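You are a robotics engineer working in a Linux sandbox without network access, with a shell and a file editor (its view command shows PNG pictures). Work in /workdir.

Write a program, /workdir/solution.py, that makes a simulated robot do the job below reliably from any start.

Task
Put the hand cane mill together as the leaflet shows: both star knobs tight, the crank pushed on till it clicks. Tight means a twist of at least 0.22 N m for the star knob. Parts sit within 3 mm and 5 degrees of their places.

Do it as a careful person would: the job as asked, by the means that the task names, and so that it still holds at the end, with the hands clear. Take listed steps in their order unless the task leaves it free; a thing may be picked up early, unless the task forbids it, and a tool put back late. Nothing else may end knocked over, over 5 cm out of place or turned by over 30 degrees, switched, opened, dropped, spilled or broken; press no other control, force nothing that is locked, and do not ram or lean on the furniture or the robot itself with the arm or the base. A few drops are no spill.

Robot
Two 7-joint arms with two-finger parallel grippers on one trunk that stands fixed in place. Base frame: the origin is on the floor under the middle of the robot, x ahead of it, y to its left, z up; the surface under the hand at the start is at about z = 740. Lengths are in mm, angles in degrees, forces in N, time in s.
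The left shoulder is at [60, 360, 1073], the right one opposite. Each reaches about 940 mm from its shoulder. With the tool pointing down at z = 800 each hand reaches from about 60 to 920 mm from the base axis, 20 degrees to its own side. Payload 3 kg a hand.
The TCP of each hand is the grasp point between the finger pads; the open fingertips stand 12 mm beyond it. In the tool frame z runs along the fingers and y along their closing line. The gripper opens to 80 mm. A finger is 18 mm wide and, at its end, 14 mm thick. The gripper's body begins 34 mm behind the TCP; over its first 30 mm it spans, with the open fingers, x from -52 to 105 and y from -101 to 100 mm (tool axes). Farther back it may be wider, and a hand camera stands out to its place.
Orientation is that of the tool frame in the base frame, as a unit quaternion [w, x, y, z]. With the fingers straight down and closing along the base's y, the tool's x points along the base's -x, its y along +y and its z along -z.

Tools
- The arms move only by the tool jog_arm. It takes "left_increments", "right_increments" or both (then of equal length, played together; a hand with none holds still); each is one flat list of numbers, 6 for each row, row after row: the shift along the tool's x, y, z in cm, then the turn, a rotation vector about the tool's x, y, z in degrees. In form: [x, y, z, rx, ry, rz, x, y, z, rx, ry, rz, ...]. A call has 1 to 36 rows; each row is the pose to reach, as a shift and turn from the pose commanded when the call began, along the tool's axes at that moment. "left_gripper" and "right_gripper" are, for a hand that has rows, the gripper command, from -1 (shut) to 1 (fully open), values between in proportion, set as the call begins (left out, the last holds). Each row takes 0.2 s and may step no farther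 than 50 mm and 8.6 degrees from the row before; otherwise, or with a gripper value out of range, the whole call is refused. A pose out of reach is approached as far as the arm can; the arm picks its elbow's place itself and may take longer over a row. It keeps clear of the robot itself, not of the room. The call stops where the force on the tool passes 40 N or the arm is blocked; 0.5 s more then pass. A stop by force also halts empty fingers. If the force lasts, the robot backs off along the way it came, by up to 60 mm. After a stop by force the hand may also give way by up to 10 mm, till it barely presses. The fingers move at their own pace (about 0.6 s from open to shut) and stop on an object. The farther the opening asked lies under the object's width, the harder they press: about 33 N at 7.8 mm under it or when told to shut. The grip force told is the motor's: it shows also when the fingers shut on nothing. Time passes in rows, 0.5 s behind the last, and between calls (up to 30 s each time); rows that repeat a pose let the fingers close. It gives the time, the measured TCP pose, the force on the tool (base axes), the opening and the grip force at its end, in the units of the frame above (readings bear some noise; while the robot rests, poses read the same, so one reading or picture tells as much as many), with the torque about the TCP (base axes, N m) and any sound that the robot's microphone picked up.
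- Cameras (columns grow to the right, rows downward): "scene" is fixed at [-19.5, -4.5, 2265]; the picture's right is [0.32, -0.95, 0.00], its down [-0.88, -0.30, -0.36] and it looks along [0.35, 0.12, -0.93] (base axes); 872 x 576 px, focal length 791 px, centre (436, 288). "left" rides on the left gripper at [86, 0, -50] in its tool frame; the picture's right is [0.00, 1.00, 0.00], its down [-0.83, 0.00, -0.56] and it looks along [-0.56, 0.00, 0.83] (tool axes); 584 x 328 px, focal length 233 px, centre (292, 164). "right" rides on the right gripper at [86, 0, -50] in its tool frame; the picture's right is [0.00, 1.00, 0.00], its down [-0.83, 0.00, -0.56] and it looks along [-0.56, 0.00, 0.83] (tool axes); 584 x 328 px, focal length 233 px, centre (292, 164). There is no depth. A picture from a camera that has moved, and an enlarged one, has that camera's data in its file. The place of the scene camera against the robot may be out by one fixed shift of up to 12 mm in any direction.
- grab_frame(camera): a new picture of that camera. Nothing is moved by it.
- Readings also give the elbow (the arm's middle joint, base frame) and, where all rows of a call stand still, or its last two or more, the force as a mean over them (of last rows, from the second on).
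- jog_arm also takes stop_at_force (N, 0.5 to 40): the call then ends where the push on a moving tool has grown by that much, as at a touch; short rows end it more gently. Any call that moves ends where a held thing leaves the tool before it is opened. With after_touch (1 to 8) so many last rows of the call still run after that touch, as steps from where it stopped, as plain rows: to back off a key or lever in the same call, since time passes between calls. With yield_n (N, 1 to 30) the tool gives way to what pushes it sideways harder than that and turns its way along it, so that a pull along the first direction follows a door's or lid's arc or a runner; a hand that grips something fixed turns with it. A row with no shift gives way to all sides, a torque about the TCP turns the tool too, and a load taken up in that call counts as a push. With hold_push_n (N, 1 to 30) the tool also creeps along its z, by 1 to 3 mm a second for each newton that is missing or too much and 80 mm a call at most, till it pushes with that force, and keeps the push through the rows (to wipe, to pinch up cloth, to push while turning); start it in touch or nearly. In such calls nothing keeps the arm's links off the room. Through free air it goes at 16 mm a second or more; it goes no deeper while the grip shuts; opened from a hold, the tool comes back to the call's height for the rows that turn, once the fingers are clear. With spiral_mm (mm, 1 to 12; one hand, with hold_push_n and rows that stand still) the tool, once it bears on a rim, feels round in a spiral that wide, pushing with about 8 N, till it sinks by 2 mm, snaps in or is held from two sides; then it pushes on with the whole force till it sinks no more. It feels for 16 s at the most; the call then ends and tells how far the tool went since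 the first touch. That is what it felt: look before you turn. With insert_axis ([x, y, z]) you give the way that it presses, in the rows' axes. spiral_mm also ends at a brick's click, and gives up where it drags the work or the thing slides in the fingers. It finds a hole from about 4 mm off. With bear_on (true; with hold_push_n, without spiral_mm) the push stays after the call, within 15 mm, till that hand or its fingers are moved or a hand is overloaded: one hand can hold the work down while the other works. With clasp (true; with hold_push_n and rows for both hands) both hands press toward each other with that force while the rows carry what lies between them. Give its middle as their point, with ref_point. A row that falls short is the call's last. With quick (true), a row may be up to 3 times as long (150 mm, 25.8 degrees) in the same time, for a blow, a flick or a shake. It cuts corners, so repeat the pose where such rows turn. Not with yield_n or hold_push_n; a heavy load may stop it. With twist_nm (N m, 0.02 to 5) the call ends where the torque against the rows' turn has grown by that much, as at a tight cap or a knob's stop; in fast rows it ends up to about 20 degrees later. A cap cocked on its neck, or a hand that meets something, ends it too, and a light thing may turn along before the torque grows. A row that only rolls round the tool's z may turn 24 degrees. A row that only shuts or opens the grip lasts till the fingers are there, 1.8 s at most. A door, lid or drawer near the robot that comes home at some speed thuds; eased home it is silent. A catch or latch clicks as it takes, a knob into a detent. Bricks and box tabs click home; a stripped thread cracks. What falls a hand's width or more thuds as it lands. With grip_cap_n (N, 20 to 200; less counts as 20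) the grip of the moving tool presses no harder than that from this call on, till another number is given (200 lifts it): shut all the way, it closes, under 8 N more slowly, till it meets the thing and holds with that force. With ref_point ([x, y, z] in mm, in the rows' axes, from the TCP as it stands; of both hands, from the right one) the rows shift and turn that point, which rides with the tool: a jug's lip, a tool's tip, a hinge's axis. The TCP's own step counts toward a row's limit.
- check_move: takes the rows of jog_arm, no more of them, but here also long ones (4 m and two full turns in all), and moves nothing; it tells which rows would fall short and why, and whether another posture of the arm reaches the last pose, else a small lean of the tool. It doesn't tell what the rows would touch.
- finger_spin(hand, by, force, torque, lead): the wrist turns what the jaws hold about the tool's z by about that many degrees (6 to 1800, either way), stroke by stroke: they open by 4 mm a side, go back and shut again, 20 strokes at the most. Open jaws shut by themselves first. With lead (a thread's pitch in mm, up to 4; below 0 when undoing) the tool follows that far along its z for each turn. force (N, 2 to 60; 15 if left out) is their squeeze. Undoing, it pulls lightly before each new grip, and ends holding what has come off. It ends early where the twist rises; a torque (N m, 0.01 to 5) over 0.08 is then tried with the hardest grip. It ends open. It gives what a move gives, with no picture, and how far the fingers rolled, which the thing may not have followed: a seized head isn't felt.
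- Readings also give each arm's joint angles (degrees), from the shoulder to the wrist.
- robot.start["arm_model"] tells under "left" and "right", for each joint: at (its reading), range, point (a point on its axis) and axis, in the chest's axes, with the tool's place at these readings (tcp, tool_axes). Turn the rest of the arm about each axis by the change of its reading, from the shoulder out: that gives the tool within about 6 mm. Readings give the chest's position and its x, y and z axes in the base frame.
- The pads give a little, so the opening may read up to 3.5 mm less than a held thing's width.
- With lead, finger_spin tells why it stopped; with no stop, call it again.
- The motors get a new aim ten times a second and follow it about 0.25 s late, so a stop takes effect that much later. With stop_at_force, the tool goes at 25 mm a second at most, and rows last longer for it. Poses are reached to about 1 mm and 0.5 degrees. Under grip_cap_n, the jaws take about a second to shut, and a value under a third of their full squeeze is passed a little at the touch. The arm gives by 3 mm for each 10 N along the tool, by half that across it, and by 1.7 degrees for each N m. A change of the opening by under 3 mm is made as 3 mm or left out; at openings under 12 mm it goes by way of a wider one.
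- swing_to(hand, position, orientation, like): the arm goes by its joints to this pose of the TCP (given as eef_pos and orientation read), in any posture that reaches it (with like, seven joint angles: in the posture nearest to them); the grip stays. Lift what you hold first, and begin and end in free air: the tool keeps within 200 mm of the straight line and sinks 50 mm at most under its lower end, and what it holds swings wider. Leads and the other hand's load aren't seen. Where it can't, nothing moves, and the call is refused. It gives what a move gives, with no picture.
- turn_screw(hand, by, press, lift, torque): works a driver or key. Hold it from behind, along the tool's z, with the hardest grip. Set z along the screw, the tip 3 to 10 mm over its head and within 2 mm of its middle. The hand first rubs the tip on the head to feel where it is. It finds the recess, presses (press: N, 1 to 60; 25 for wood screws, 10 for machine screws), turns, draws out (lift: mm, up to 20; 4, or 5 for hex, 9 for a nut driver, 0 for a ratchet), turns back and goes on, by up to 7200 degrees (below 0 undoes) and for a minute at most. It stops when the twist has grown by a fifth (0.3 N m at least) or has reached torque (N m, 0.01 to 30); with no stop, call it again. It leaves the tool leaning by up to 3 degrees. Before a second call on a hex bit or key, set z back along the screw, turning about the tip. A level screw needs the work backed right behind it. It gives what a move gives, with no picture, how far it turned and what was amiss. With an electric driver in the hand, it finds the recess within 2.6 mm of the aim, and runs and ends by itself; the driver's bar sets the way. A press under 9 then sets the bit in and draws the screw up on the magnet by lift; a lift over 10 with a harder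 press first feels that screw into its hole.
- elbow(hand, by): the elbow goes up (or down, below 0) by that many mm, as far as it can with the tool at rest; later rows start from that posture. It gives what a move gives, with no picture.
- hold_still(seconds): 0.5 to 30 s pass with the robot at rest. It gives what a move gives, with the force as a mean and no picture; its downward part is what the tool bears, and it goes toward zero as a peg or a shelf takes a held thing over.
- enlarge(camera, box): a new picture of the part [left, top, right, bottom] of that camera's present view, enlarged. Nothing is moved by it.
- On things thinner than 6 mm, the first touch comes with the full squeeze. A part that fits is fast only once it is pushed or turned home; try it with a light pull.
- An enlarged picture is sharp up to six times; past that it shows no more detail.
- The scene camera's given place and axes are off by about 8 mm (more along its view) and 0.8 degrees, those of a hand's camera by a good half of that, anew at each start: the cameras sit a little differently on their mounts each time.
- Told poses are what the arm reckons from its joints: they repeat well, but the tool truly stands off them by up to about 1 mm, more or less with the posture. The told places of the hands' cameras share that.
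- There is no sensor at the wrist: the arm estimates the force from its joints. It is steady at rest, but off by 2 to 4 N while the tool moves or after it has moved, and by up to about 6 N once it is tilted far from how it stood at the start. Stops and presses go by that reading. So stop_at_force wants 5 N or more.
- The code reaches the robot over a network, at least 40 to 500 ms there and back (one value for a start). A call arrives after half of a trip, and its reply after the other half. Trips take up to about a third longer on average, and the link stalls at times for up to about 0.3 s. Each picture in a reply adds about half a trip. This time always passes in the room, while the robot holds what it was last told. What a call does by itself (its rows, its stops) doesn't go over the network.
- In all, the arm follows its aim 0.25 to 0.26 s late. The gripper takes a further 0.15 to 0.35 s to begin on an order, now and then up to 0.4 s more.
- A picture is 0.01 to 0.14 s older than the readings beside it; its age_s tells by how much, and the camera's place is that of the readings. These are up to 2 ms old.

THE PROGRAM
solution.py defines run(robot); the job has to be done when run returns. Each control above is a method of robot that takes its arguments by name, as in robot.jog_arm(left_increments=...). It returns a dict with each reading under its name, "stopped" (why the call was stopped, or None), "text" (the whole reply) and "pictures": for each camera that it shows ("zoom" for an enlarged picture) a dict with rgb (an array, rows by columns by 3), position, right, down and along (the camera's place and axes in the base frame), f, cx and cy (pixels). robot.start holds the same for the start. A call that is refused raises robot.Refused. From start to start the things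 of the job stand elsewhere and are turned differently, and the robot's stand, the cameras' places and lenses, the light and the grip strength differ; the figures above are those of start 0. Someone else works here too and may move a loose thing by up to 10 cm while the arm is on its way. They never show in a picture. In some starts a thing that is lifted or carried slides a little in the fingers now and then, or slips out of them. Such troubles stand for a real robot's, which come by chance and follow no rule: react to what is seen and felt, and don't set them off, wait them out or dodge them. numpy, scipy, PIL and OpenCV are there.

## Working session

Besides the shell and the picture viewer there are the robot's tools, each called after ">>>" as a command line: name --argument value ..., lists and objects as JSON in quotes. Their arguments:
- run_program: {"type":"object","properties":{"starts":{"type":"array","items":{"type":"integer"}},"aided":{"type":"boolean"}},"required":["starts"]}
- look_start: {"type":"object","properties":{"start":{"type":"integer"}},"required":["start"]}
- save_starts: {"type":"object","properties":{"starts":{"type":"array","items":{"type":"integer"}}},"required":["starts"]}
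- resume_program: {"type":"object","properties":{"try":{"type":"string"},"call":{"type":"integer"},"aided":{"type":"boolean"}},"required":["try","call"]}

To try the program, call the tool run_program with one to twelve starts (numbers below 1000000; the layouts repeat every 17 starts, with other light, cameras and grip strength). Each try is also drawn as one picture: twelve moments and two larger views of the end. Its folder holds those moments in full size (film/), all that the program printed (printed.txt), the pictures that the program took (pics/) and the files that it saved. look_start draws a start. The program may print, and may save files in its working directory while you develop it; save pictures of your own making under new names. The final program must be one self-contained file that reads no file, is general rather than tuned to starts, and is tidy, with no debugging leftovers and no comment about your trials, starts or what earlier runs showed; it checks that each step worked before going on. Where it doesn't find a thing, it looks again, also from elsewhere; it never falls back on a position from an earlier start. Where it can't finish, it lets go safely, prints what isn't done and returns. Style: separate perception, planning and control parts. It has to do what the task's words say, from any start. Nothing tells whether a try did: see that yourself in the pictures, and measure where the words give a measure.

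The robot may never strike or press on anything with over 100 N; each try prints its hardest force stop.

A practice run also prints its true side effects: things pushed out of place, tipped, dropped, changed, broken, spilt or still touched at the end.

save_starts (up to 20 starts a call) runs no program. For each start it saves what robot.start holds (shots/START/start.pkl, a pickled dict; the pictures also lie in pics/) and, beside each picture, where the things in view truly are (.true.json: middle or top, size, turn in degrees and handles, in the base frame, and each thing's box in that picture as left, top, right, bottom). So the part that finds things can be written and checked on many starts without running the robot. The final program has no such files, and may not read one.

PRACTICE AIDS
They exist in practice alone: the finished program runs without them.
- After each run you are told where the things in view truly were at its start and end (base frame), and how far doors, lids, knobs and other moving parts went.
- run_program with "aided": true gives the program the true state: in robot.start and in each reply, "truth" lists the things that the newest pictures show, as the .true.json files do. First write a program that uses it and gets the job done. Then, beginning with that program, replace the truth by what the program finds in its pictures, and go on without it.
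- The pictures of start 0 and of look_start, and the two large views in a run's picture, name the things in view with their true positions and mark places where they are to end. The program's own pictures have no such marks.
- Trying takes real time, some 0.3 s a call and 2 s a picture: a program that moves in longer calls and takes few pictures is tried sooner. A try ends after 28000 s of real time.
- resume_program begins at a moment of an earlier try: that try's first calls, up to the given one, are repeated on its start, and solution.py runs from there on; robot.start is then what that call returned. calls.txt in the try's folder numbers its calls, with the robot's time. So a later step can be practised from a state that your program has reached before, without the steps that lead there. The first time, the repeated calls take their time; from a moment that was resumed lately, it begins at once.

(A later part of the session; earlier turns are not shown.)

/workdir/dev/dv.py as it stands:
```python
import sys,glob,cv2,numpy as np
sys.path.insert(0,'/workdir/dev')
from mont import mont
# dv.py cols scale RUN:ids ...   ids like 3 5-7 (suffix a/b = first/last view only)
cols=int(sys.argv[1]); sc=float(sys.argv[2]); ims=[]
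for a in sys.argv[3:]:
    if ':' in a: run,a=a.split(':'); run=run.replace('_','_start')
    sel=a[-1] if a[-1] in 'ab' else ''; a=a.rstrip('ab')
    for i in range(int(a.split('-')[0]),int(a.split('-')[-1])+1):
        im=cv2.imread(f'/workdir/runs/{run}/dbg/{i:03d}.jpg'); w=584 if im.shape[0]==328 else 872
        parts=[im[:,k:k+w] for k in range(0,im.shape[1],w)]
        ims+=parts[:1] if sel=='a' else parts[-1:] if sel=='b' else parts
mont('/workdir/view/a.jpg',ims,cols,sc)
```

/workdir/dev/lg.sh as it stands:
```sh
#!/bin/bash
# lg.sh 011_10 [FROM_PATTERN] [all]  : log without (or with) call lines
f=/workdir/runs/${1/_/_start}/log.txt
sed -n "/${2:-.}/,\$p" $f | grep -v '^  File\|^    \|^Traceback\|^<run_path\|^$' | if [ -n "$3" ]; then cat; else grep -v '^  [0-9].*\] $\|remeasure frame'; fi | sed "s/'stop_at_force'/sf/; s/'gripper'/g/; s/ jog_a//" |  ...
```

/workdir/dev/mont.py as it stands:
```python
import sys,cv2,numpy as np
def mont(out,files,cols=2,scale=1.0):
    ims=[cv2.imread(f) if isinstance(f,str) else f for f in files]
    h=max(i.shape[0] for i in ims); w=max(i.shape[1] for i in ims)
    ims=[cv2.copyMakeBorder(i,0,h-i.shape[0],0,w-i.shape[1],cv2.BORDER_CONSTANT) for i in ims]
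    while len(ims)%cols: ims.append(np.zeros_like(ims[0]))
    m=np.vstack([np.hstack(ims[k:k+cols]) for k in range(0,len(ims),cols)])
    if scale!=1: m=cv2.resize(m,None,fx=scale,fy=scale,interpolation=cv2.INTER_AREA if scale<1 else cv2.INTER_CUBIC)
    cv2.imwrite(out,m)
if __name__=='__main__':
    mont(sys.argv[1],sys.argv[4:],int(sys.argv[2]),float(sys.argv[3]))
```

>>> run_program --starts '[12,13,14,15,16,0,3,10]' --aided true

```text
start 12: the program ran to its end; ended at 1178 s after 548 calls; force stops 0; side effects: none; picture: runs/024_start12/film.png
truly, at the start (base frame, mm): juice pan middle [501.0, 329.0, 752.0], turned -150.0 degrees; pulp sieve middle [585.0, 648.0, 750.0], turned -110.0 degrees; low bearing block middle [807.0, -242.0, 749.0], turned -158.0 degrees; tall bearing block middle [402.0, 71.0, 764.0], turned 46.0 degrees; pinned bearing block middle [716.0, -170.0, 755.0], turned -172.0 degrees; rubber buffer middle [553.0, -379.0, 748.0], turned 32.0 degrees; low bearing block middle [522.0, -199.0, 749.0], turned -28.0 degrees; tall bearing block middle [499.0, -127.0, 764.0], turned -150.0 degrees; pinned bearing block middle [452.0, -20.0, 755.0], turned -88.0 degrees; rubber buffer middle [551.0, -314.0, 748.0], turned 133.0 degrees; short roller middle [634.0, 430.0, 776.0], turned -4.0 degrees; long roller middle [716.0, 410.0, 776.0], turned -4.0 degrees; bridge plate middle [706.0, 29.0, 759.0], turned -115.0 degrees; gear cover middle [790.0, 351.0, 811.0], turned -2.0 degrees; star knob middle [425.0, -281.0, 754.0], turned -104.0 degrees; star knob middle [416.0, -90.0, 754.0], turned 121.0 degrees
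truly, at the end (base frame, mm): juice pan middle [552.0, 113.0, 762.0], turned 91.0 degrees; pulp sieve middle [551.0, 113.0, 772.0], turned 91.0 degrees; tall bearing block middle [552.0, 171.0, 836.0], turned 91.0 degrees; pinned bearing block middle [716.0, -170.0, 755.0], turned -172.0 degrees; rubber buffer middle [553.0, -379.0, 748.0], turned 32.0 degrees; tall bearing block middle [555.0, 55.0, 836.0], turned -89.0 degrees; pinned bearing block middle [555.0, 54.0, 876.0], turned 91.0 degrees; rubber buffer middle [551.0, -314.0, 748.0], turned 133.0 degrees; short roller middle [553.0, 122.0, 812.0], turned 1.0 degrees; long roller middle [553.0, 110.0, 861.0], turned 1.0 degrees; bridge plate middle [451.0, 480.0, 745.0], turned -116.0 degrees; gear cover middle [790.0, 351.0, 811.0], turned -2.0 degrees; star knob middle [425.0, -281.0, 754.0], turned -104.0 degrees; star knob middle [416.0, -90.0, 754.0], turned 121.0 degrees; crank middle [694.0, -331.0, 753.0], turned -20.0 degrees
Stopped: no hand can get at the pinned bearing block.
Not fitted: pinned bearing block, rubber buffer, rubber buffer, bridge plate, star knob, star knob, gear cover, crank.
filled 9 cpu 247 wall 1423 rss 225

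start 13: the program ran to its end; ended at 731 s after 412 calls; force stops 0; side effects: none; picture: runs/024_start13/film.png
truly, at the start (base frame, mm): juice pan middle [414.0, 269.0, 752.0], turned -110.0 degrees; pulp sieve middle [524.0, 557.0, 750.0], turned -109.0 degrees; low bearing block middle [407.0, -380.0, 749.0], turned 155.0 degrees; tall bearing block middle [508.0, -319.0, 764.0], turned 133.0 degrees; pinned bearing block middle [710.0, -60.0, 755.0], turned -171.0 degrees; rubber buffer middle [773.0, -371.0, 748.0], turned -1.0 degrees; low bearing block middle [619.0, -66.0, 749.0], turned -69.0 degrees; tall bearing block middle [416.0, -295.0, 764.0], turned -125.0 degrees; pinned bearing block middle [352.0, 65.0, 755.0], turned -173.0 degrees; rubber buffer middle [472.0, -380.0, 748.0], turned -83.0 degrees; short roller middle [627.0, 377.0, 776.0], turned 17.0 degrees; long roller middle [711.0, 389.0, 776.0], turned 17.0 degrees; bridge plate middle [688.0, 101.0, 759.0], turned -78.0 degrees; gear cover middle [642.0, 560.0, 811.0], turned -5.0 degrees; star knob middle [389.0, -102.0, 754.0], turned -178.0 degrees; star knob middle [775.0, -299.0, 754.0], turned -74.0 degrees
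truly, at the end (base frame, mm): juice pan middle [550.0, 87.0, 762.0], turned -94.0 degrees; pulp sieve middle [550.0, 87.0, 772.0], turned 86.0 degrees; low bearing block middle [553.0, 145.0, 803.0], turned -94.0 degrees; tall bearing block middle [553.0, 145.0, 836.0], turned -94.0 degrees; pinned bearing block middle [710.0, -60.0, 755.0], turned -171.0 degrees; rubber buffer middle [773.0, -371.0, 748.0], turned -1.0 degrees; low bearing block middle [545.0, 29.0, 803.0], turned -94.0 degrees; tall bearing block middle [546.0, 29.0, 836.0], turned -94.0 degrees; pinned bearing block middle [352.0, 65.0, 755.0], turned -173.0 degrees; rubber buffer middle [472.0, -380.0, 748.0], turned -83.0 degrees; short roller middle [627.0, 377.0, 776.0], turned 17.0 degrees; long roller middle [549.0, 84.0, 812.0], turned -4.0 degrees; bridge plate middle [688.0, 101.0, 759.0], turned -78.0 degrees; gear cover middle [642.0, 560.0, 811.0], turned -5.0 degrees; star knob middle [775.0, -299.0, 754.0], turned -74.0 degrees; crank middle [654.0, -220.0, 753.0], turned -13.0 degrees
Stopped: the right hand did not arrive: out of reach.
Not fitted: long roller, pinned bearing block, pinned bearing block, rubber buffer, rubber buffer, bridge plate, star knob, star knob, gear cover, crank.
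filled 7 cpu 137 wall 898 rss 200

start 14: the program ran to its end; ended at 1135 s after 504 calls; force stops 0; side effects: none; picture: runs/024_start14/film.png
truly, at the start (base frame, mm): juice pan middle [410.0, 290.0, 752.0], turned -122.0 degrees; pulp sieve middle [376.0, 546.0, 750.0], turned 66.0 degrees; low bearing block middle [497.0, 79.0, 749.0], turned -152.0 degrees; tall bearing block middle [849.0, -83.0, 764.0], turned -91.0 degrees; pinned bearing block middle [777.0, 47.0, 755.0], turned -176.0 degrees; rubber buffer middle [490.0, 191.0, 748.0], turned 152.0 degrees; low bearing block middle [502.0, -58.0, 749.0], turned -3.0 degrees; tall bearing block middle [680.0, 59.0, 764.0], turned 14.0 degrees; pinned bearing block middle [390.0, 111.0, 755.0], turned -161.0 degrees; rubber buffer middle [674.0, 129.0, 748.0], turned 52.0 degrees; short roller middle [637.0, 508.0, 776.0], turned -9.0 degrees; long roller middle [718.0, 482.0, 776.0], turned -9.0 degrees; bridge plate middle [755.0, 226.0, 759.0], turned -101.0 degrees; gear cover middle [800.0, 656.0, 811.0], turned 34.0 degrees; star knob middle [577.0, 71.0, 754.0], turned 137.0 degrees; star knob middle [601.0, -292.0, 754.0], turned -112.0 degrees
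truly, at the end (base frame, mm): juice pan middle [581.0, 232.0, 762.0], turned -88.0 degrees; pulp sieve middle [581.0, 232.0, 772.0], turned 91.0 degrees; low bearing block middle [584.0, 176.0, 803.0], turned -87.0 degrees; tall bearing block middle [577.0, 292.0, 836.0], turned -87.0 degrees; pinned bearing block middle [777.0, 47.0, 755.0], turned -176.0 degrees; rubber buffer middle [490.0, 191.0, 748.0], turned 152.0 degrees; low bearing block middle [577.0, 291.0, 803.0], turned 93.0 degrees; tall bearing block middle [584.0, 175.0, 836.0], turned 93.0 degrees; pinned bearing block middle [584.0, 176.0, 876.0], turned 93.0 degrees; rubber buffer middle [480.0, -149.0, 748.0], turned 52.0 degrees; short roller middle [580.0, 244.0, 812.0], turned 3.0 degrees; long roller middle [580.0, 230.0, 861.0], turned 3.0 degrees; bridge plate middle [390.0, 30.0, 745.0], turned -101.0 degrees; gear cover middle [800.0, 656.0, 811.0], turned 34.0 degrees; star knob middle [577.0, 71.0, 754.0], turned 137.0 degrees; star knob middle [601.0, -292.0, 754.0], turned -112.0 degrees
Stopped: no hand can get at the pinned bearing block.
Not fitted: pinned bearing block, rubber buffer, rubber buffer, bridge plate, star knob, star knob, gear cover, crank.
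filled 9 cpu 271 wall 1408 rss 224

start 15: the program ran to its end; ended at 756 s after 362 calls; force stops 0; side effects: none; picture: runs/024_start15/film.png
truly, at the start (base frame, mm): juice pan middle [463.0, 275.0, 752.0], turned 17.0 degrees; pulp sieve middle [478.0, 526.0, 750.0], turned -120.0 degrees; low bearing block middle [718.0, 139.0, 749.0], turned 67.0 degrees; tall bearing block middle [675.0, 36.0, 764.0], turned -3.0 degrees; pinned bearing block middle [865.0, 225.0, 755.0], turned 16.0 degrees; rubber buffer middle [507.0, -330.0, 748.0], turned -33.0 degrees; low bearing block middle [725.0, -47.0, 749.0], turned 37.0 degrees; tall bearing block middle [586.0, -8.0, 764.0], turned 124.0 degrees; pinned bearing block middle [500.0, 48.0, 755.0], turned -91.0 degrees; rubber buffer middle [825.0, -124.0, 748.0], turned 73.0 degrees; short roller middle [716.0, 403.0, 776.0], turned -1.0 degrees; long roller middle [799.0, 389.0, 776.0], turned -1.0 degrees; bridge plate middle [777.0, 80.0, 759.0], turned -96.0 degrees; gear cover middle [838.0, 571.0, 811.0], turned -144.0 degrees; star knob middle [405.0, 124.0, 754.0], turned 3.0 degrees; star knob middle [705.0, -106.0, 754.0], turned -10.0 degrees
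truly, at the end (base frame, mm): juice pan middle [624.0, 156.0, 762.0], turned -96.0 degrees; pulp sieve middle [624.0, 156.0, 772.0], turned -96.0 degrees; tall bearing block middle [618.0, 97.0, 836.0], turned 85.0 degrees; pinned bearing block middle [618.0, 97.0, 876.0], turned 85.0 degrees; rubber buffer middle [507.0, -330.0, 748.0], turned -33.0 degrees; low bearing block middle [617.0, 97.0, 803.0], turned -96.0 degrees; tall bearing block middle [629.0, 213.0, 836.0], turned -96.0 degrees; pinned bearing block middle [500.0, 48.0, 755.0], turned -91.0 degrees; rubber buffer middle [825.0, -124.0, 748.0], turned 73.0 degrees; short roller middle [624.0, 164.0, 812.0], turned -6.0 degrees; long roller middle [623.0, 152.0, 861.0], turned -5.0 degrees; bridge plate middle [777.0, 80.0, 759.0], turned -96.0 degrees; gear cover middle [838.0, 571.0, 811.0], turned -144.0 degrees; star knob middle [405.0, 124.0, 754.0], turned 3.0 degrees; star knob middle [705.0, -106.0, 754.0], turned -10.0 degrees; crank middle [670.0, -276.0, 753.0], turned -19.0 degrees
Stopped: no hand can get at the pinned bearing block.
Not fitted: pinned bearing block, rubber buffer, rubber buffer, bridge plate, star knob, star knob, gear cover, crank.
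filled 9 cpu 189 wall 1014 rss 225

start 16: the program ran to its end; ended at 1422 s after 631 calls; force stops 0; side effects: none; picture: runs/024_start16/film.png
truly, at the start (base frame, mm): juice pan middle [466.0, 344.0, 752.0], turned 78.0 degrees; pulp sieve middle [484.0, 510.0, 750.0], turned -76.0 degrees; low bearing block middle [681.0, 25.0, 749.0], turned -70.0 degrees; tall bearing block middle [822.0, -72.0, 764.0], turned 76.0 degrees; pinned bearing block middle [435.0, 164.0, 755.0], turned 168.0 degrees; low bearing block middle [708.0, -79.0, 749.0], turned 96.0 degrees; tall bearing block middle [598.0, -22.0, 764.0], turned 126.0 degrees; pinned bearing block middle [721.0, -175.0, 755.0], turned -91.0 degrees; rubber buffer middle [653.0, -272.0, 748.0], turned 159.0 degrees; short roller middle [612.0, 475.0, 776.0], turned 15.0 degrees; long roller middle [697.0, 485.0, 776.0], turned 15.0 degrees; bridge plate middle [715.0, 196.0, 759.0], turned -66.0 degrees; gear cover middle [704.0, 684.0, 811.0], turned 67.0 degrees; star knob middle [595.0, -359.0, 754.0], turned 80.0 degrees; star knob middle [393.0, -5.0, 754.0], turned -143.0 degrees; crank middle [581.0, -154.0, 753.0], turned -32.0 degrees
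truly, at the end (base frame, mm): juice pan middle [553.0, 167.0, 762.0], turned 93.0 degrees; pulp sieve middle [554.0, 167.0, 772.0], turned -87.0 degrees; low bearing block middle [554.0, 111.0, 803.0], turned 93.0 degrees; tall bearing block middle [550.0, 227.0, 836.0], turned 93.0 degrees; pinned bearing block middle [300.0, 270.0, 755.0], turned -162.0 degrees; rubber buffer middle [456.0, -301.0, 748.0], turned 136.0 degrees; low bearing block middle [549.0, 226.0, 803.0], turned -88.0 degrees; tall bearing block middle [555.0, 111.0, 836.0], turned -87.0 degrees; pinned bearing block middle [555.0, 110.0, 876.0], turned -87.0 degrees; rubber buffer middle [653.0, -272.0, 748.0], turned 159.0 degrees; short roller middle [552.0, 179.0, 812.0], turned 3.0 degrees; long roller middle [552.0, 166.0, 861.0], turned 3.0 degrees; bridge plate middle [391.0, 570.0, 745.0], turned -66.0 degrees; gear cover middle [704.0, 684.0, 811.0], turned 67.0 degrees; star knob middle [595.0, -359.0, 754.0], turned 80.0 degrees; star knob middle [393.0, -5.0, 754.0], turned -143.0 degrees
Stopped: no hand can get at the pinned bearing block.
Not fitted: pinned bearing block, rubber buffer, rubber buffer, bridge plate, star knob, star knob, gear cover, crank.
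filled 9 cpu 374 wall 1738 rss 239

start 0: the program ran to its end; ended at 176 s after 116 calls; force stops 0; side effects: none; picture: runs/024_start0/film.png
truly, at the start (base frame, mm): juice pan middle [355.0, 92.0, 752.0], turned -100.0 degrees; pulp sieve middle [699.0, 691.0, 750.0], turned 119.0 degrees; low bearing block middle [416.0, 286.0, 749.0], turned -148.0 degrees; tall bearing block middle [520.0, 62.0, 764.0], turned -121.0 degrees; pinned bearing block middle [437.0, -145.0, 755.0], turned -140.0 degrees; rubber buffer middle [770.0, -267.0, 748.0], turned 6.0 degrees; low bearing block middle [690.0, -298.0, 749.0], turned 11.0 degrees; tall bearing block middle [511.0, -70.0, 764.0], turned -82.0 degrees; pinned bearing block middle [672.0, 2.0, 755.0], turned -128.0 degrees; rubber buffer middle [711.0, -63.0, 748.0], turned -178.0 degrees; short roller middle [658.0, 440.0, 776.0], turned 11.0 degrees; long roller middle [743.0, 443.0, 776.0], turned 11.0 degrees; bridge plate middle [709.0, 127.0, 759.0], turned -102.0 degrees; gear cover middle [389.0, 418.0, 811.0], turned 13.0 degrees; star knob middle [542.0, -226.0, 754.0], turned 87.0 degrees; star knob middle [594.0, 35.0, 754.0], turned -92.0 degrees
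truly, at the end (base frame, mm): juice pan middle [551.0, 203.0, 762.0], turned -93.0 degrees; pulp sieve middle [699.0, 691.0, 750.0], turned 119.0 degrees; low bearing block middle [416.0, 286.0, 749.0], turned -148.0 degrees; tall bearing block middle [520.0, 62.0, 764.0], turned -121.0 degrees; pinned bearing block middle [437.0, -145.0, 755.0], turned -140.0 degrees; rubber buffer middle [770.0, -267.0, 748.0], turned 6.0 degrees; low bearing block middle [690.0, -298.0, 749.0], turned 11.0 degrees; tall bearing block middle [511.0, -70.0, 764.0], turned -82.0 degrees; pinned bearing block middle [672.0, 2.0, 755.0], turned -128.0 degrees; rubber buffer middle [711.0, -63.0, 748.0], turned -178.0 degrees; short roller middle [658.0, 440.0, 776.0], turned 11.0 degrees; long roller middle [743.0, 443.0, 776.0], turned 11.0 degrees; bridge plate middle [709.0, 127.0, 759.0], turned -102.0 degrees; gear cover middle [389.0, 418.0, 811.0], turned 13.0 degrees; star knob middle [542.0, -226.0, 754.0], turned 87.0 degrees; star knob middle [594.0, 35.0, 754.0], turned -92.0 degrees
Stopped: no hand can get at the pulp sieve.
Not fitted: pulp sieve, low bearing block, low bearing block, short roller, tall bearing block, tall bearing block, long roller, pinned bearing block, pinned bearing block, rubber buffer, rubber buffer, bridge plate, star knob, star knob, gear cover, crank.
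filled 1 cpu 36 wall 218 rss 206

start 3: the program ran to its end; ended at 1003 s after 515 calls; force stops 0; side effects: none; picture: runs/024_start3/film.png
truly, at the start (base frame, mm): juice pan middle [408.0, 289.0, 752.0], turned 3.0 degrees; pulp sieve middle [606.0, 702.0, 750.0], turned -82.0 degrees; low bearing block middle [453.0, -258.0, 749.0], turned 125.0 degrees; tall bearing block middle [732.0, -252.0, 764.0], turned 23.0 degrees; pinned bearing block middle [561.0, 38.0, 755.0], turned -115.0 degrees; rubber buffer middle [581.0, -163.0, 748.0], turned 174.0 degrees; low bearing block middle [351.0, 24.0, 749.0], turned -108.0 degrees; tall bearing block middle [520.0, -68.0, 764.0], turned -108.0 degrees; pinned bearing block middle [458.0, 160.0, 755.0], turned 131.0 degrees; rubber buffer middle [802.0, 2.0, 748.0], turned -73.0 degrees; short roller middle [611.0, 478.0, 776.0], turned -28.0 degrees; long roller middle [679.0, 428.0, 776.0], turned -28.0 degrees; bridge plate middle [703.0, 83.0, 759.0], turned -75.0 degrees; gear cover middle [833.0, 609.0, 811.0], turned 28.0 degrees; star knob middle [622.0, 98.0, 754.0], turned -5.0 degrees; star knob middle [424.0, -144.0, 754.0], turned 83.0 degrees
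truly, at the end (base frame, mm): juice pan middle [587.0, 232.0, 762.0], turned -90.0 degrees; pulp sieve middle [589.0, 233.0, 772.0], turned -91.0 degrees; tall bearing block middle [586.0, 176.0, 836.0], turned -90.0 degrees; pinned bearing block middle [586.0, 176.0, 876.0], turned -91.0 degrees; rubber buffer middle [581.0, -163.0, 748.0], turned 174.0 degrees; tall bearing block middle [587.0, 291.0, 836.0], turned -90.0 degrees; pinned bearing block middle [458.0, 160.0, 755.0], turned 131.0 degrees; rubber buffer middle [541.0, 0.0, 748.0], turned -73.0 degrees; short roller middle [586.0, 244.0, 812.0], turned -1.0 degrees; long roller middle [586.0, 231.0, 861.0], turned -1.0 degrees; bridge plate middle [421.0, 540.0, 745.0], turned -76.0 degrees; gear cover middle [833.0, 609.0, 811.0], turned 28.0 degrees; star knob middle [361.0, 29.0, 754.0], turned 22.0 degrees; star knob middle [424.0, -144.0, 754.0], turned 83.0 degrees; crank middle [711.0, -136.0, 753.0], turned 38.0 degrees
Stopped: no hand can get at the pinned bearing block.
Not fitted: pinned bearing block, rubber buffer, rubber buffer, bridge plate, star knob, star knob, gear cover, crank.
filled 9 cpu 209 wall 1232 rss 224

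start 10: the program ran to its end; ended at 1557 s after 617 calls; force stops 0; side effects: none; picture: runs/024_start10/film.png
truly, at the start (base frame, mm): juice pan middle [366.0, 216.0, 752.0], turned 161.0 degrees; pulp sieve middle [414.0, 492.0, 750.0], turned -74.0 degrees; low bearing block middle [635.0, 89.0, 749.0], turned -89.0 degrees; tall bearing block middle [685.0, 304.0, 764.0], turned 10.0 degrees; pinned bearing block middle [641.0, -314.0, 755.0], turned -174.0 degrees; rubber buffer middle [406.0, -70.0, 748.0], turned -53.0 degrees; low bearing block middle [622.0, -127.0, 749.0], turned -179.0 degrees; tall bearing block middle [527.0, -215.0, 764.0], turned 175.0 degrees; pinned bearing block middle [646.0, 25.0, 755.0], turned 89.0 degrees; rubber buffer middle [725.0, 1.0, 748.0], turned -100.0 degrees; short roller middle [605.0, 440.0, 776.0], turned 31.0 degrees; long roller middle [684.0, 472.0, 776.0], turned 31.0 degrees; bridge plate middle [741.0, 135.0, 759.0], turned -87.0 degrees; gear cover middle [724.0, 636.0, 811.0], turned 97.0 degrees; star knob middle [808.0, -169.0, 754.0], turned -124.0 degrees; star knob middle [450.0, -328.0, 754.0], turned 137.0 degrees
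truly, at the end (base frame, mm): juice pan middle [544.0, 198.0, 762.0], turned 96.0 degrees; pulp sieve middle [545.0, 197.0, 772.0], turned -84.0 degrees; tall bearing block middle [549.0, 142.0, 836.0], turned 96.0 degrees; pinned bearing block middle [541.0, -90.0, 752.0], turned 29.0 degrees; rubber buffer middle [406.0, -70.0, 748.0], turned -53.0 degrees; tall bearing block middle [537.0, 257.0, 836.0], turned -84.0 degrees; pinned bearing block middle [646.0, 25.0, 755.0], turned 89.0 degrees; rubber buffer middle [725.0, 1.0, 748.0], turned -100.0 degrees; short roller middle [542.0, 210.0, 812.0], turned 6.0 degrees; long roller middle [543.0, 198.0, 861.0], turned 6.0 degrees; bridge plate middle [741.0, 135.0, 759.0], turned -87.0 degrees; gear cover middle [724.0, 636.0, 811.0], turned 97.0 degrees; star knob middle [808.0, -169.0, 754.0], turned -124.0 degrees; star knob middle [450.0, -328.0, 754.0], turned 137.0 degrees; crank middle [691.0, -214.0, 753.0], turned 18.0 degrees
Stopped: no hand can get at the pinned bearing block.
Not fitted: pinned bearing block, pinned bearing block, rubber buffer, rubber buffer, bridge plate, star knob, star knob, gear cover, crank.
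filled 8 cpu 358 wall 1749 rss 241
```

```bash
cd /workdir
W=150 dev/lg.sh 024_15 'STEP 6' | grep -v '^  [0-9]' | uniq | head -14; echo; W=150 dev/lg.sh 024_0 'STEP 0' | grep -v '^  [0-9]' | uniq | head -14; echo; W=150 dev/lg.sh 024_13 . | grep 'stock\|short\|long' | head; grep -c . runs/024_*/log.txt; ls runs/024_start15/*.pkl runs/024_start0/*.pkl
```

```text
==== STEP 6 pinned bearing block call 259 t 473.2
PLAN pinned bearing block left seat from [500 48] to [618 96 861] cost 2+2 w 25 lean 0
inspect pinned ->low bearing block 0.67 [0.7 0.7 -0.0 0.0 0.0 0.2] truth-est [116.7 49.8 54.5] tilt 0 <39>
leads pinned ['[596 252 832]', '[609 269 826]', '[579 236 838]'] <40>
identify pinned [596 252 832] True pinned 0.27 [628 211 759] up [0.00 1.00 -0.00] truth-est [-128.2 -162.8 -4.0] tilt 0 <41>
PLAN pinned bearing block left MOVE from [866 224] to [540 420 740] cost 5+4 w 38 lean 6
inspect pinned  0.58 [0.1 1.4 0.0 -0.0 -0.0 0.1] truth-est [-0.8 0.1 0.4] tilt 0 <42>
held pinned 0.68 [-0.4 -0.0 -1.0 -0.0 -0.5 0.0] truth-est [-1.9 -0.5 0.7] tilt 0 <43>
PLAN pinned bearing block left seat from [540 420] to [618 96 861] cost 2+2 w 25 lean 0
inspect pinned  0.71 [0.6 0.3 -0.0 0.0 0.0 0.0] truth-est [-0.5 0.5 -0.0] tilt 0 <44>
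held pinned 0.70 [-0.2 0.1 0.1 -0.1 0.4 0.1] truth-est [-0.4 0.1 0.0] tilt 1 <45>
held pinned 0.67 [-0.1 -0.1 -0.0 -0.1 0.3 0.1] truth-est [-0.4 0.6 -0.4] tilt 0 <46>
confirm pinned True 0.67 vis 0.45 [0.7 -0.3 -0.0 0.0 0.0 0.1] truth-est [-0.5 0.3 0.4] tilt 0 <47>
refresh gone star knob [406 124 754] 0.87 up [0.0 -0.0 1.0] truth-est [-0.8 -0.5 0.4] tilt 0

==== STEP 0 juice pan call 49 t 67.4
PLAN juice pan right seat from [356 91] to [550 204 749] cost 2+0 w 2.5 lean 0
inspect juice   0.58 [0.9 0.8 -0.0 0.0 -0.0 -0.7] truth-est [-0.4 0.1 0.9] tilt 0 <3>
held juice  0.54 [-0.1 0.2 0.1 -0.2 -0.5 -0.0] truth-est [0.2 -1.6 0.8] tilt 0 <4>
held juice  0.59 [-0.2 0.1 -0.2 -0.4 0.3 0.2] truth-est [-0.3 -1.4 0.4] tilt 1 <5>
confirm juice  True 0.66 vis 0.74 [-1.5 -1.4 0.0 0.0 -0.0 0.3] truth-est [-0.1 1.1 1.0] tilt 0 <6>
==== STEP 1 pulp sieve call 73 t 106.3
PLAN pulp sieve left seat from [696 687] to [551 202 761] cost 2+0 w 4.8 lean 0
inspect pulp s  0.37 [-1.6 4.8 0.0 0.0 0.0 -0.2] truth-est [-0.3 0.0 0.4] tilt 0 <7>
!! SETBACK the pulp sieve is no longer as it was
refresh new pulp sieve [696 687 750] 0.62 up [-0.0 0.0 1.0] truth-est [3.5 4.1 -0.3] tilt 0
identify pulp s [696 687 742] True pulp s 0.46 [700 691 728] up [-0.01 -0.01 -1.00] truth-est [-0.8 -0.0 21.9] tilt 0 <8>
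!! SETBACK no hand can get at the pulp sieve

stock fram41 gear40 brid58 leaf68 rubb75 rubb74 star59 star70 shor32 roll28 tall65 pinn65 tall62 low 67 low 67 pinn69 cran66 pulp55 juic60 brid0 stran
==== STEP 3 short roller call 230 t 408.7
PLAN short roller left seat from [716 402] to [549 87 812] cost 2+0 w 43.6 lean 0
inspect short   0.47 [-8.3 -9.4 -0.0 0.0 0.0 -0.4] truth-est [-81.2 -23.4 0.6] tilt 90 <21>
held short  0.44 [-0.2 -0.0 -0.7 0.0 0.3 0.2] truth-est [79.0 279.3 -186.0] tilt 90 <22>
held short  0.38 [0.0 -0.0 -0.3 0.0 0.1 -0.2] truth-est [76.9 280.5 -63.9] tilt 90 <23>
confirm short  True 0.44 vis 0.90 [1.6 -0.8 0.0 -0.0 0.0 -0.1] truth-est [76.3 281.0 -35.7] tilt 90 <24>
==== STEP 5 long roller call 337 t 607.3
leads long r ['[237 282 790]', '[228 103 766]', '[604 90 820]'] <33>
runs/024_start0/log.txt:83
runs/024_start10/log.txt:471
runs/024_start12/log.txt:460
runs/024_start13/log.txt:298
runs/024_start14/log.txt:389
runs/024_start15/log.txt:297
runs/024_start16/log.txt:471
runs/024_start3/log.txt:414
runs/024_start0/state00_c49.pkl
runs/024_start0/state01_c73.pkl
runs/024_start15/state00_c48.pkl
runs/024_start15/state01_c66.pkl
runs/024_start15/state02_c109.pkl
runs/024_start15/state03_c171.pkl
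runs/024_start15/state04_c192.pkl
runs/024_start15/state05_c239.pkl
runs/024_start15/state06_c259.pkl
```

```bash
cd /workdir && for s in 12 14 16 3; do echo "-- $s"; W=140 dev/lg.sh 024_$s . | grep -- '->\|identify\|SETBACK\|refresh' | uniq | head -12; done
```

```text
-- 12
refresh gone pinned bearing block [451 -19 754] 0.67 up [-0.0 -0.0 1.0] truth-est [0.6 -1.4 0.5] tilt 0
refresh new pinned bearing block [451 -18 755] 0.67 up [0.0 0.0 1.0] truth-est [0.7 -1.6 0.0] tilt 0
refresh gone star knob [415 -89 753] 0.69 up [-0.0 0.0 1.0] truth-est [1.1 -1.2 0.5] tilt 0
refresh gone tall bearing block [498 -126 764] 0.70 up [-0.0 0.0 1.0] truth-est [0.9 -1.2 0.1] tilt 0
refresh new star knob [415 -89 754] 0.70 up [0.0 -0.0 1.0] truth-est [1.1 -1.4 0.0] tilt 0
refresh new tall bearing block [498 -126 764] 0.67 up [-0.0 0.0 1.0] truth-est [1.0 -1.4 -0.5] tilt 0
refresh gone pinned bearing block [451 -18 755] 0.67 up [0.0 0.0 1.0] truth-est [0.7 -1.6 0.0] tilt 0
refresh new pinned bearing block [451 -18 755] 0.67 up [-0.0 -0.0 1.0] truth-est [0.7 -1.6 0.0] tilt 0
refresh gone pinned bearing block [451 -18 755] 0.67 up [-0.0 -0.0 1.0] truth-est [0.7 -1.6 0.0] tilt 0
refresh new pinned bearing block [451 -18 755] 0.67 up [0.0 0.0 1.0] truth-est [0.7 -1.6 0.0] tilt 0
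identify tall b [498 -126 766] True tall b 0.65 [499 -127 764] up [-0.00 0.00 1.00] truth-est [0.1 -0.4 -0.5] tilt 0 <23>
inspect long r ->short roller 0.46 [0.6 -1.2 0.0 -0.0 0.0 0.0] truth-est [101.5 -399.7 46.7] tilt 90 <34>
-- 14
inspect pinned ->low bearing block 0.63 [1.0 -2.3 0.0 0.0 0.0 0.5] truth-est [-193.0 129.4 54.8] tilt 0 <41>
identify pinned [870 124 778] False <43>
identify pinned [890 120 748] True pinned 0.28 [877 113 753] up [-0.69 0.01 0.72] truth-est [-99.8 -65.9 2.3] tilt 0 <44>
inspect low be ->pinned bearing block 0.62 [0.4 -0.3 -0.0 0.0 0.0 -0.1] truth-est [-0.4 0.7 0.7] tilt 0 <47>
inspect pinned ->low bearing block 0.63 [0.5 -0.1 -0.0 -0.0 -0.0 -0.0] truth-est [-192.9 129.6 54.8] tilt 0 <48>
identify pinned [754 200 748] False <50>
identify pinned [758 252 748] False <51>
identify pinned [721 143 826] False <52>
identify pinned [751 239 760] False <54>
identify pinned [701 167 826] False <55>
identify pinned [668 285 832] False <56>
identify pinned [754 186 748] False <58>
-- 16
!! SETBACK the pulp sieve is no longer as it was
refresh new pulp sieve [472 576 750] 0.68 up [0.0 -0.0 1.0] truth-est [6.1 1.2 -0.3] tilt 0
identify pulp s [472 576 742] True pulp s 0.57 [478 577 749] up [0.00 -0.02 1.00] truth-est [-0.3 0.1 1.5] tilt 0 <10>
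inspect pinned ->low bearing block 0.68 [3.9 0.2 -0.0 -0.0 -0.0 -1.0] truth-est [-172.0 401.7 54.8] tilt 0 <41>
identify pinned [863 -438 778] False <43>
identify pinned [692 170 748] True pinned 0.25 [706 178 751] up [0.69 -0.00 0.73] truth-est [-271.4 -14.2 4.3] tilt 0 <44>
inspect pinned ->low bearing block 0.66 [0.2 -1.0 0.0 0.0 -0.0 -0.2]  <47>
refresh new pinned bearing block [721 -172 755] 0.62 up [-0.0 0.0 1.0] truth-est [0.5 -3.3 0.0] tilt 0
identify pinned [720 -172 750] True pinned 0.72 [721 -176 754] up [0.00 -0.00 1.00] truth-est [-0.1 0.7 1.3] tilt 0 <48>
inspect pinned ->low bearing block 0.13 [-3.8 4.8 3.7 2.5 -0.0 2.6] truth-est [-155.2 -63.6 56.7] tilt 0 <55>
!! SETBACK the pinned bearing block is no longer as it was
identify pinned [701 381 778] False <57>
-- 3
refresh gone pinned bearing block [459 161 754] 0.72 up [0.0 0.0 1.0] truth-est [-0.7 -1.3 1.0] tilt 0
refresh new pinned bearing block [459 161 755] 0.73 up [0.0 -0.0 1.0] truth-est [-0.5 -1.2 0.0] tilt 0
refresh gone pinned bearing block [459 161 755] 0.73 up [0.0 -0.0 1.0] truth-est [-0.5 -1.2 0.0] tilt 0
refresh new pinned bearing block [459 161 755] 0.72 up [0.0 -0.0 1.0] truth-est [-0.5 -1.2 0.0] tilt 0
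identify pinned [458 161 750] True pinned 0.64 [458 160 753] up [0.00 0.00 1.00] truth-est [0.1 -0.5 2.0] tilt 0 <35>
inspect pinned ->low bearing block 0.63 [0.8 0.5 -0.0 -0.0 -0.0 -0.2] truth-est [127.2 14.8 56.1] tilt 0 <36>
identify pinned [777 553 748] False <38>
identify pinned [761 540 754] False <39>
identify pinned [731 510 766] False <40>
identify pinned [596 394 778] False <42>
identify pinned [675 48 748] True pinned 0.30 [688 53 737] up [-0.79 -0.01 -0.61] truth-est [-127.3 -14.8 17.5] tilt 0 <43>
inspect pinned ->low bearing block 0.61 [-0.4 0.8 0.0 0.0 -0.0 0.4] truth-est [226.9 145.0 54.1] tilt 0 <46>
```

```bash
cd /workdir && W=140 dev/lg.sh 024_10 . | grep -- '->\|identify\|SETBACK\|refresh\|MOVE' | uniq | head -24; W=140 dev/lg.sh 024_13 'STEP 5' all | sed 's/ M \[[^]]*\]//' | sed -n '8,18p'
```

```text
!! SETBACK the pulp sieve does not sit in the fingers as it should
!! SETBACK the left hand did not arrive: stopped in row 5 (left hand): the held thing left the tool; the commanded pose is now the measured 
!! SETBACK the long roller slipped out of the fingers
refresh new long roller [687 471 776] 0.42 up [-0.0 -0.0 1.0] truth-est [-2.4 -0.7 0.2] tilt 90
identify long r [643 549 776] True long r 0.32 [686 468 776] up [-0.00 -0.00 1.00] truth-est [-0.6 1.8 0.2] tilt 90 <38>
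inspect pinned ->low bearing block 0.64 [-2.6 -1.0 0.0 0.0 -0.0 0.4] truth-est [-108.9 233.4 54.6] tilt 0 <43>
identify pinned [649 295 820] False <45>
identify pinned [652 315 814] False <46>
identify pinned [705 510 760] False <47>
identify pinned [678 338 820] False <49>
identify pinned [678 398 748] False <50>
identify pinned [711 497 772] False <51>
identify pinned [797 -299 820] False <53>
identify pinned [731 -167 880] False <54>
identify pinned [764 -170 874] False <55>
identify pinned [583 434 778] False <57>
identify pinned [629 513 748] True pinned 0.26 [628 507 746] up [-0.21 0.74 -0.64] truth-est [18.2 -482.3 9.3] tilt 0 <58>
!! SETBACK the pinned bearing block slipped out of the fingers
refresh new pinned bearing block [597 -311 752] 0.71 up [-0.8 0.0 -0.6] truth-est [1.9 6.2 0.3] tilt 129
identify pinned [600 -309 755] True pinned 0.76 [599 -305 750] up [-0.78 -0.00 -0.63] truth-est [0.4 -0.0 1.5] tilt 129 <60>
PLAN pinned bearing block left MOVE from [617 503] to [467 608 759] cost 6+8 w 25 lean 13
inspect pinned ->low bearing block 0.21 [-1.7 -5.7 6.0 -0.1 0.5 0.4]  <61>
!! SETBACK the pinned bearing block is no longer as it was
identify pinned [718 424 754] True pinned 0.32 [718 427 746] up [-0.07 1.00 0.02] truth-est [-72.3 -402.3 8.6] tilt 0 <63>
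leads long r ['[237 282 790]', '[228 103 766]', '[604 90 820]'] <33>
  362 656s l n7  [583.2 161.0 1079.8] F [0 -0 -0] w 80.0 q [22 2 -2 115 0 63 -129] 
  363 660s l swing n0  [99.5 690.0 1133.2] F [0 -1 -1] w 80.0 q [-81 -42 -2 147 -1 74 -22] 
  364 swing_to REFUSED it found no way there; nothing moved
!! SETBACK the right arm refused a move: it found no way there; nothing moved
  365 664s r n17  [430.0 -544.5 1111.5] F [-1 0 2] w 31.9 q [-49 -27 20 138 9 68 -39] 
  366 swing_to REFUSED it found no way there; nothing moved
!! SETBACK the right arm refused a move: it found no way there; nothing moved
  367 668s r n11  [518.1 -225.0 1099.4] F [-2 -0 1] w 31.9 q [-28 -18 41 129 12 66 -47] 
  368 669s r elbow n0 {'by': 300} [518.1 -225.1 1099.3] F [0 3 -0] w 31.9 q [-8 -14 23 129 6 65 -42] 
  369 swing_to REFUSED it found no way there; nothing moved
```

```bash
cd /workdir && dev/py dev/dv.py 3 0.9 024_15:39b 024_13:21b 024_12:34b 024_0:7b 8 024_10:38a 38b; W=170 dev/lg.sh 024_13 'STEP 5' all | sed 's/ M \[[^]]*\]//; s/ F \[[^]]*\]//' | grep -v 'SETBACK the right arm ref' | sed -n '16,24p'; W=170 dev/lg.sh 024_10 'STEP 1' | head -16
```

```text
  369 swing_to REFUSED it found no way there; nothing moved
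  370 672s r n10  [390.4 49.2 1087.2] w 31.9 q [11 -6 40 121 3 63 -45] 
  371 674s r elbow n0 {'by': 300} [390.8 48.9 1087.3] w 31.9 q [11 -6 39 121 4 63 -46] 
  372 swing_to REFUSED it found no way there; nothing moved
  373 677s r n8  [215.5 177.8 1080.7] w 31.9 q [-6 10 83 115 -11 64 -38] 
  374 678s r elbow n0 {'by': 300} [215.4 177.9 1080.7] w 31.9 q [-6 10 83 115 -11 64 -38] 
  375 swing_to REFUSED it found no way there; nothing moved
  376 680s r n2  [214.8 179.1 1080.7] w 31.9 q [-5 12 83 114 -13 64 -37] 
  377 681s r elbow n0 {'by': 300} [215.1 178.9 1080.7] w 31.9 q [-5 12 83 114 -13 64 -37] 
==== STEP 1 pulp sieve call 69 t 121.9
PLAN pulp sieve left seat from [414 495] to [545 198 761] cost 5+0 w 4.8 lean 0
inspect pulp s  0.64 [2.0 -0.7 -0.0 0.0 -0.0 0.3] truth-est [0.2 -0.9 0.2] tilt 0 <7>
held pulp s 0.68 [-0.9 0.0 1.9 -0.2 2.3 0.0] truth-est [0.4 0.1 0.5] tilt 3 <8>
!! SETBACK the pulp sieve does not sit in the fingers as it should
held pulp s 0.69 [-0.1 -0.1 0.1 0.0 -0.1 0.2] truth-est [-0.4 0.1 0.9] tilt 2 <9>
PLAN pulp sieve left seat from [414 493] to [545 198 761] cost 5+0 w 4.8 lean 0
inspect pulp s  0.66 [-0.8 0.6 0.0 -0.0 0.0 -0.0] truth-est [-0.1 0.2 0.2] tilt 0 <10>
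held pulp s 0.68 [-0.7 0.0 2.0 -0.2 2.2 -0.0] truth-est [0.1 0.3 0.6] tilt 2 <11>
!! SETBACK the pulp sieve does not sit in the fingers as it should
held pulp s 0.66 [-0.0 -0.0 0.1 0.0 -0.1 0.1] truth-est [0.1 0.4 1.2] tilt 3 <12>
PLAN pulp sieve left seat from [414 494] to [545 198 761] cost 5+0 w 4.8 lean 0
inspect pulp s  0.62 [-0.4 0.7 0.0 0.0 -0.0 0.1] truth-est [-0.7 -0.4 0.2] tilt 0 <13>
held pulp s 0.70 [-0.3 0.0 -0.2 -0.0 0.0 -0.1] truth-est [-0.4 0.5 0.7] tilt 0 <14>
remeasure juice  True [-0.2 -0.1 0.0 -0.0 -0.0 -0.0]
held pulp s 0.69 [0.1 -0.0 0.1 0.0 -0.1 -0.1] truth-est [-0.3 0.4 0.4] tilt 0 <15>
```

View /workdir/view/a.jpg

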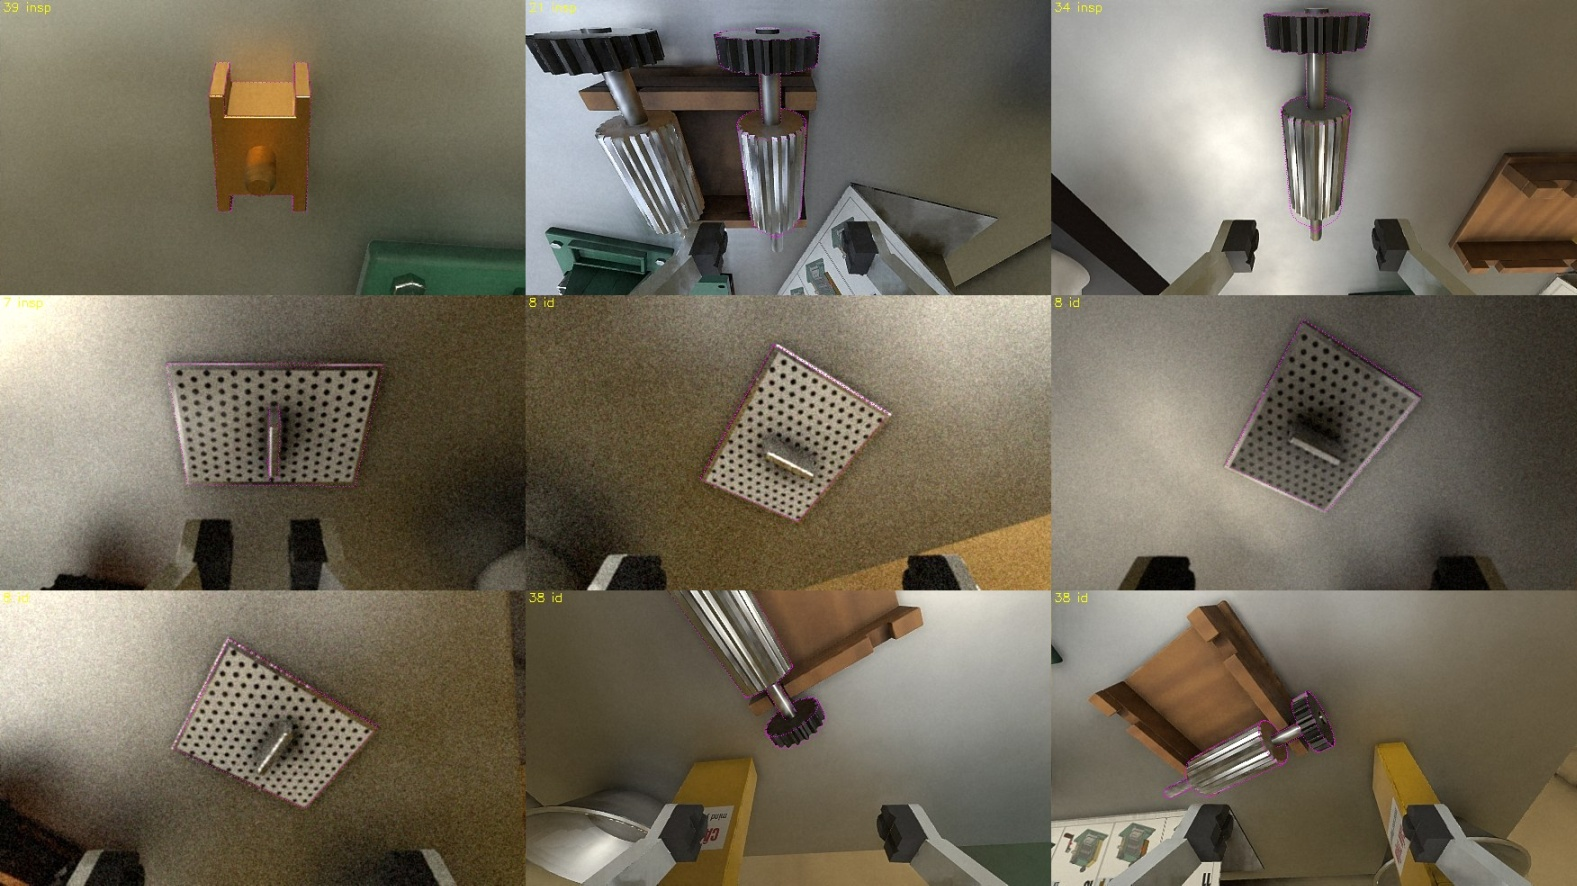

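```bash
cd /workdir && cat > dev/stats.py <<'EOF'
import sys,glob,re,numpy as np,collections
run=sys.argv[1]; S=collections.defaultdict(list); odd=[]
for f in sorted(glob.glob(f'/workdir/runs/{run}_start*/log.txt')):
    s=f.split('_start')[1].split('/')[0]
    for l in open(f):
        m=re.match(r'(inspect|held|confirm) (.{5}).*? (\d\.\d\d|-0.\d\d) .*?\[([^\]]*)\](?: truth-est \[([^\]]*)\])?',l)
        if l.startswith('calib'): S['calib','frame'].append((float(l.split('score ')[1][:4]),0))
        if not m or '->' in l: continue
        d=np.array(m[4].split(),float); e=np.array((m[5] or '0 0 0').split(),float); err=np.linalg.norm(e)
        if err<4: S[m[1],m[2]].append((float(m[3]),np.linalg.norm(e[:2])))
        if (m[1]=='held' and (abs(d[:3]).max()>1.2 or abs(d[4])>1.5 or 2.5<err<30)) or (m[1]=='confirm' and 'False' in l): odd.append(f'{s}: {l.strip()[:125]}')
for k in dict.fromkeys(k for _,k in S):
    print(k,' | '.join(f"{w[:4]} n{len(v)} {min(x for x,_ in v):.2f}/{np.median([x for x,_ in v]):.2f} e{max(x for _,x in v):.1f}" for w in('calib','inspect','held','confirm') if (v:=S.get((w,k)))))
if len(sys.argv)>2: print('\n'.join(odd[:int(sys.argv[2])]))
EOF
dev/py dev/stats.py 024 25; grep -c spiral runs/024*/log.txt | tr '\n' ' '; grep -h 'SETBACK' runs/024*/log.txt | cut -c12-70 | sort | uniq -c | sort -rn
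```

```text
frame cali n16 0.43/0.62 e0.0
juice insp n8 0.49/0.55 e2.7 | held n16 0.42/0.53 e2.0 | conf n8 0.56/0.60 e2.1
pulp  insp n10 0.37/0.61 e1.1 | held n18 0.54/0.66 e1.3 | conf n7 0.63/0.68 e1.9
low b insp n16 0.61/0.67 e1.3 | held n30 0.65/0.71 e1.3 | conf n14 0.25/0.38 e1.2
short insp n7 0.37/0.43 e1.8 | held n13 0.36/0.45 e2.2 | conf n6 0.40/0.42 e1.8
tall  insp n16 0.57/0.69 e1.7 | held n30 0.69/0.74 e1.3 | conf n14 0.29/0.49 e1.4
long  insp n8 0.31/0.44 e1.9 | held n13 0.29/0.48 e2.2 | conf n6 0.38/0.42 e2.2
pinne insp n11 0.38/0.69 e1.0 | held n14 0.62/0.69 e2.0 | conf n5 0.47/0.67 e1.4
bridg insp n4 0.58/0.66 e1.4 | held n4 0.43/0.77 e1.0
rubbe insp n2 0.65/0.73 e1.9 | held n2 0.66/0.72 e0.9
star  insp n1 0.43/0.43 e0.2 | held n1 0.60/0.60 e1.3
10: held pulp s 0.68 [-0.9 0.0 1.9 -0.2 2.3 0.0] truth-est [0.4 0.1 0.5] tilt 3 <8>
10: held pulp s 0.68 [-0.7 0.0 2.0 -0.2 2.2 -0.0] truth-est [0.1 0.3 0.6] tilt 2 <11>
12: held long r 0.52 [1.3 -0.0 -3.0 0.0 0.2 -0.2] truth-est [-0.2 0.9 -0.9] tilt 90 <46>
13: held juice  0.53 [-3.4 0.2 -0.1 -0.1 -0.2 -0.0] truth-est [0.8 -1.0 0.5] tilt 1 <4>
13: held low be 0.65 [-0.7 0.0 0.8 0.0 -5.9 -0.0] truth-est [0.9 0.2 0.4] tilt 5 <12>
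15: held short  0.45 [0.5 0.0 -2.0 -0.0 -0.4 0.2] truth-est [-0.5 1.5 -1.5] tilt 90 <24>
15: held short  0.36 [0.0 0.1 -0.1 -0.0 0.2 0.3] truth-est [-0.6 1.9 -1.7] tilt 90 <25>
15: held long r 0.44 [0.5 0.1 -2.1 -0.0 -0.1 0.2] truth-est [-0.1 1.3 -1.8] tilt 90 <36>
16: held short  0.53 [-0.2 -0.1 -1.7 -0.0 0.0 0.2] truth-est [0.5 0.8 -0.8] tilt 90 <8>
16: held short  0.47 [0.2 -0.1 2.7 0.0 1.0 -0.2] truth-est [-0.2 1.4 -0.6] tilt 91 <24>
3: held juice  0.52 [-2.6 -0.0 1.1 -0.3 -1.7 -0.1] truth-est [-0.3 -2.0 2.4] tilt 0 <4>
3: held juice  0.50 [-0.0 0.1 -0.1 -0.2 0.1 0.0] truth-est [0.1 -1.9 2.3] tilt 1 <5>
3: held tall b 0.73 [-0.1 -0.0 0.2 -0.0 -0.0 0.0] truth-est [-0.2 0.3 2.6] tilt 0 <25>
runs/024_start0/log.txt:0 runs/024_start10/log.txt:0 runs/024_start12/log.txt:1 runs/024_start13/log.txt:0 runs/024_start14/log.txt:1 runs/024_start15/log.txt:0 runs/024_start16/log.txt:1 runs/024_start3/log.txt:2      84 no hand can get at the pinned bearing block
     23 the right hand did not arrive: out of reach
     19 no hand can get at the pulp sieve
     16 the right arm refused a move: it found no way there; nothin
      4 the pinned bearing block is no longer as it was
      3 the pulp sieve is no longer as it was
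      2 the pulp sieve does not sit in the fingers as it should
      1 the star knob is no longer as it was
      1 the pinned bearing block slipped out of the fingers
      1 the long roller slipped out of the fingers
      1 the left hand did not arrive: stopped in row 5 (left hand):
```

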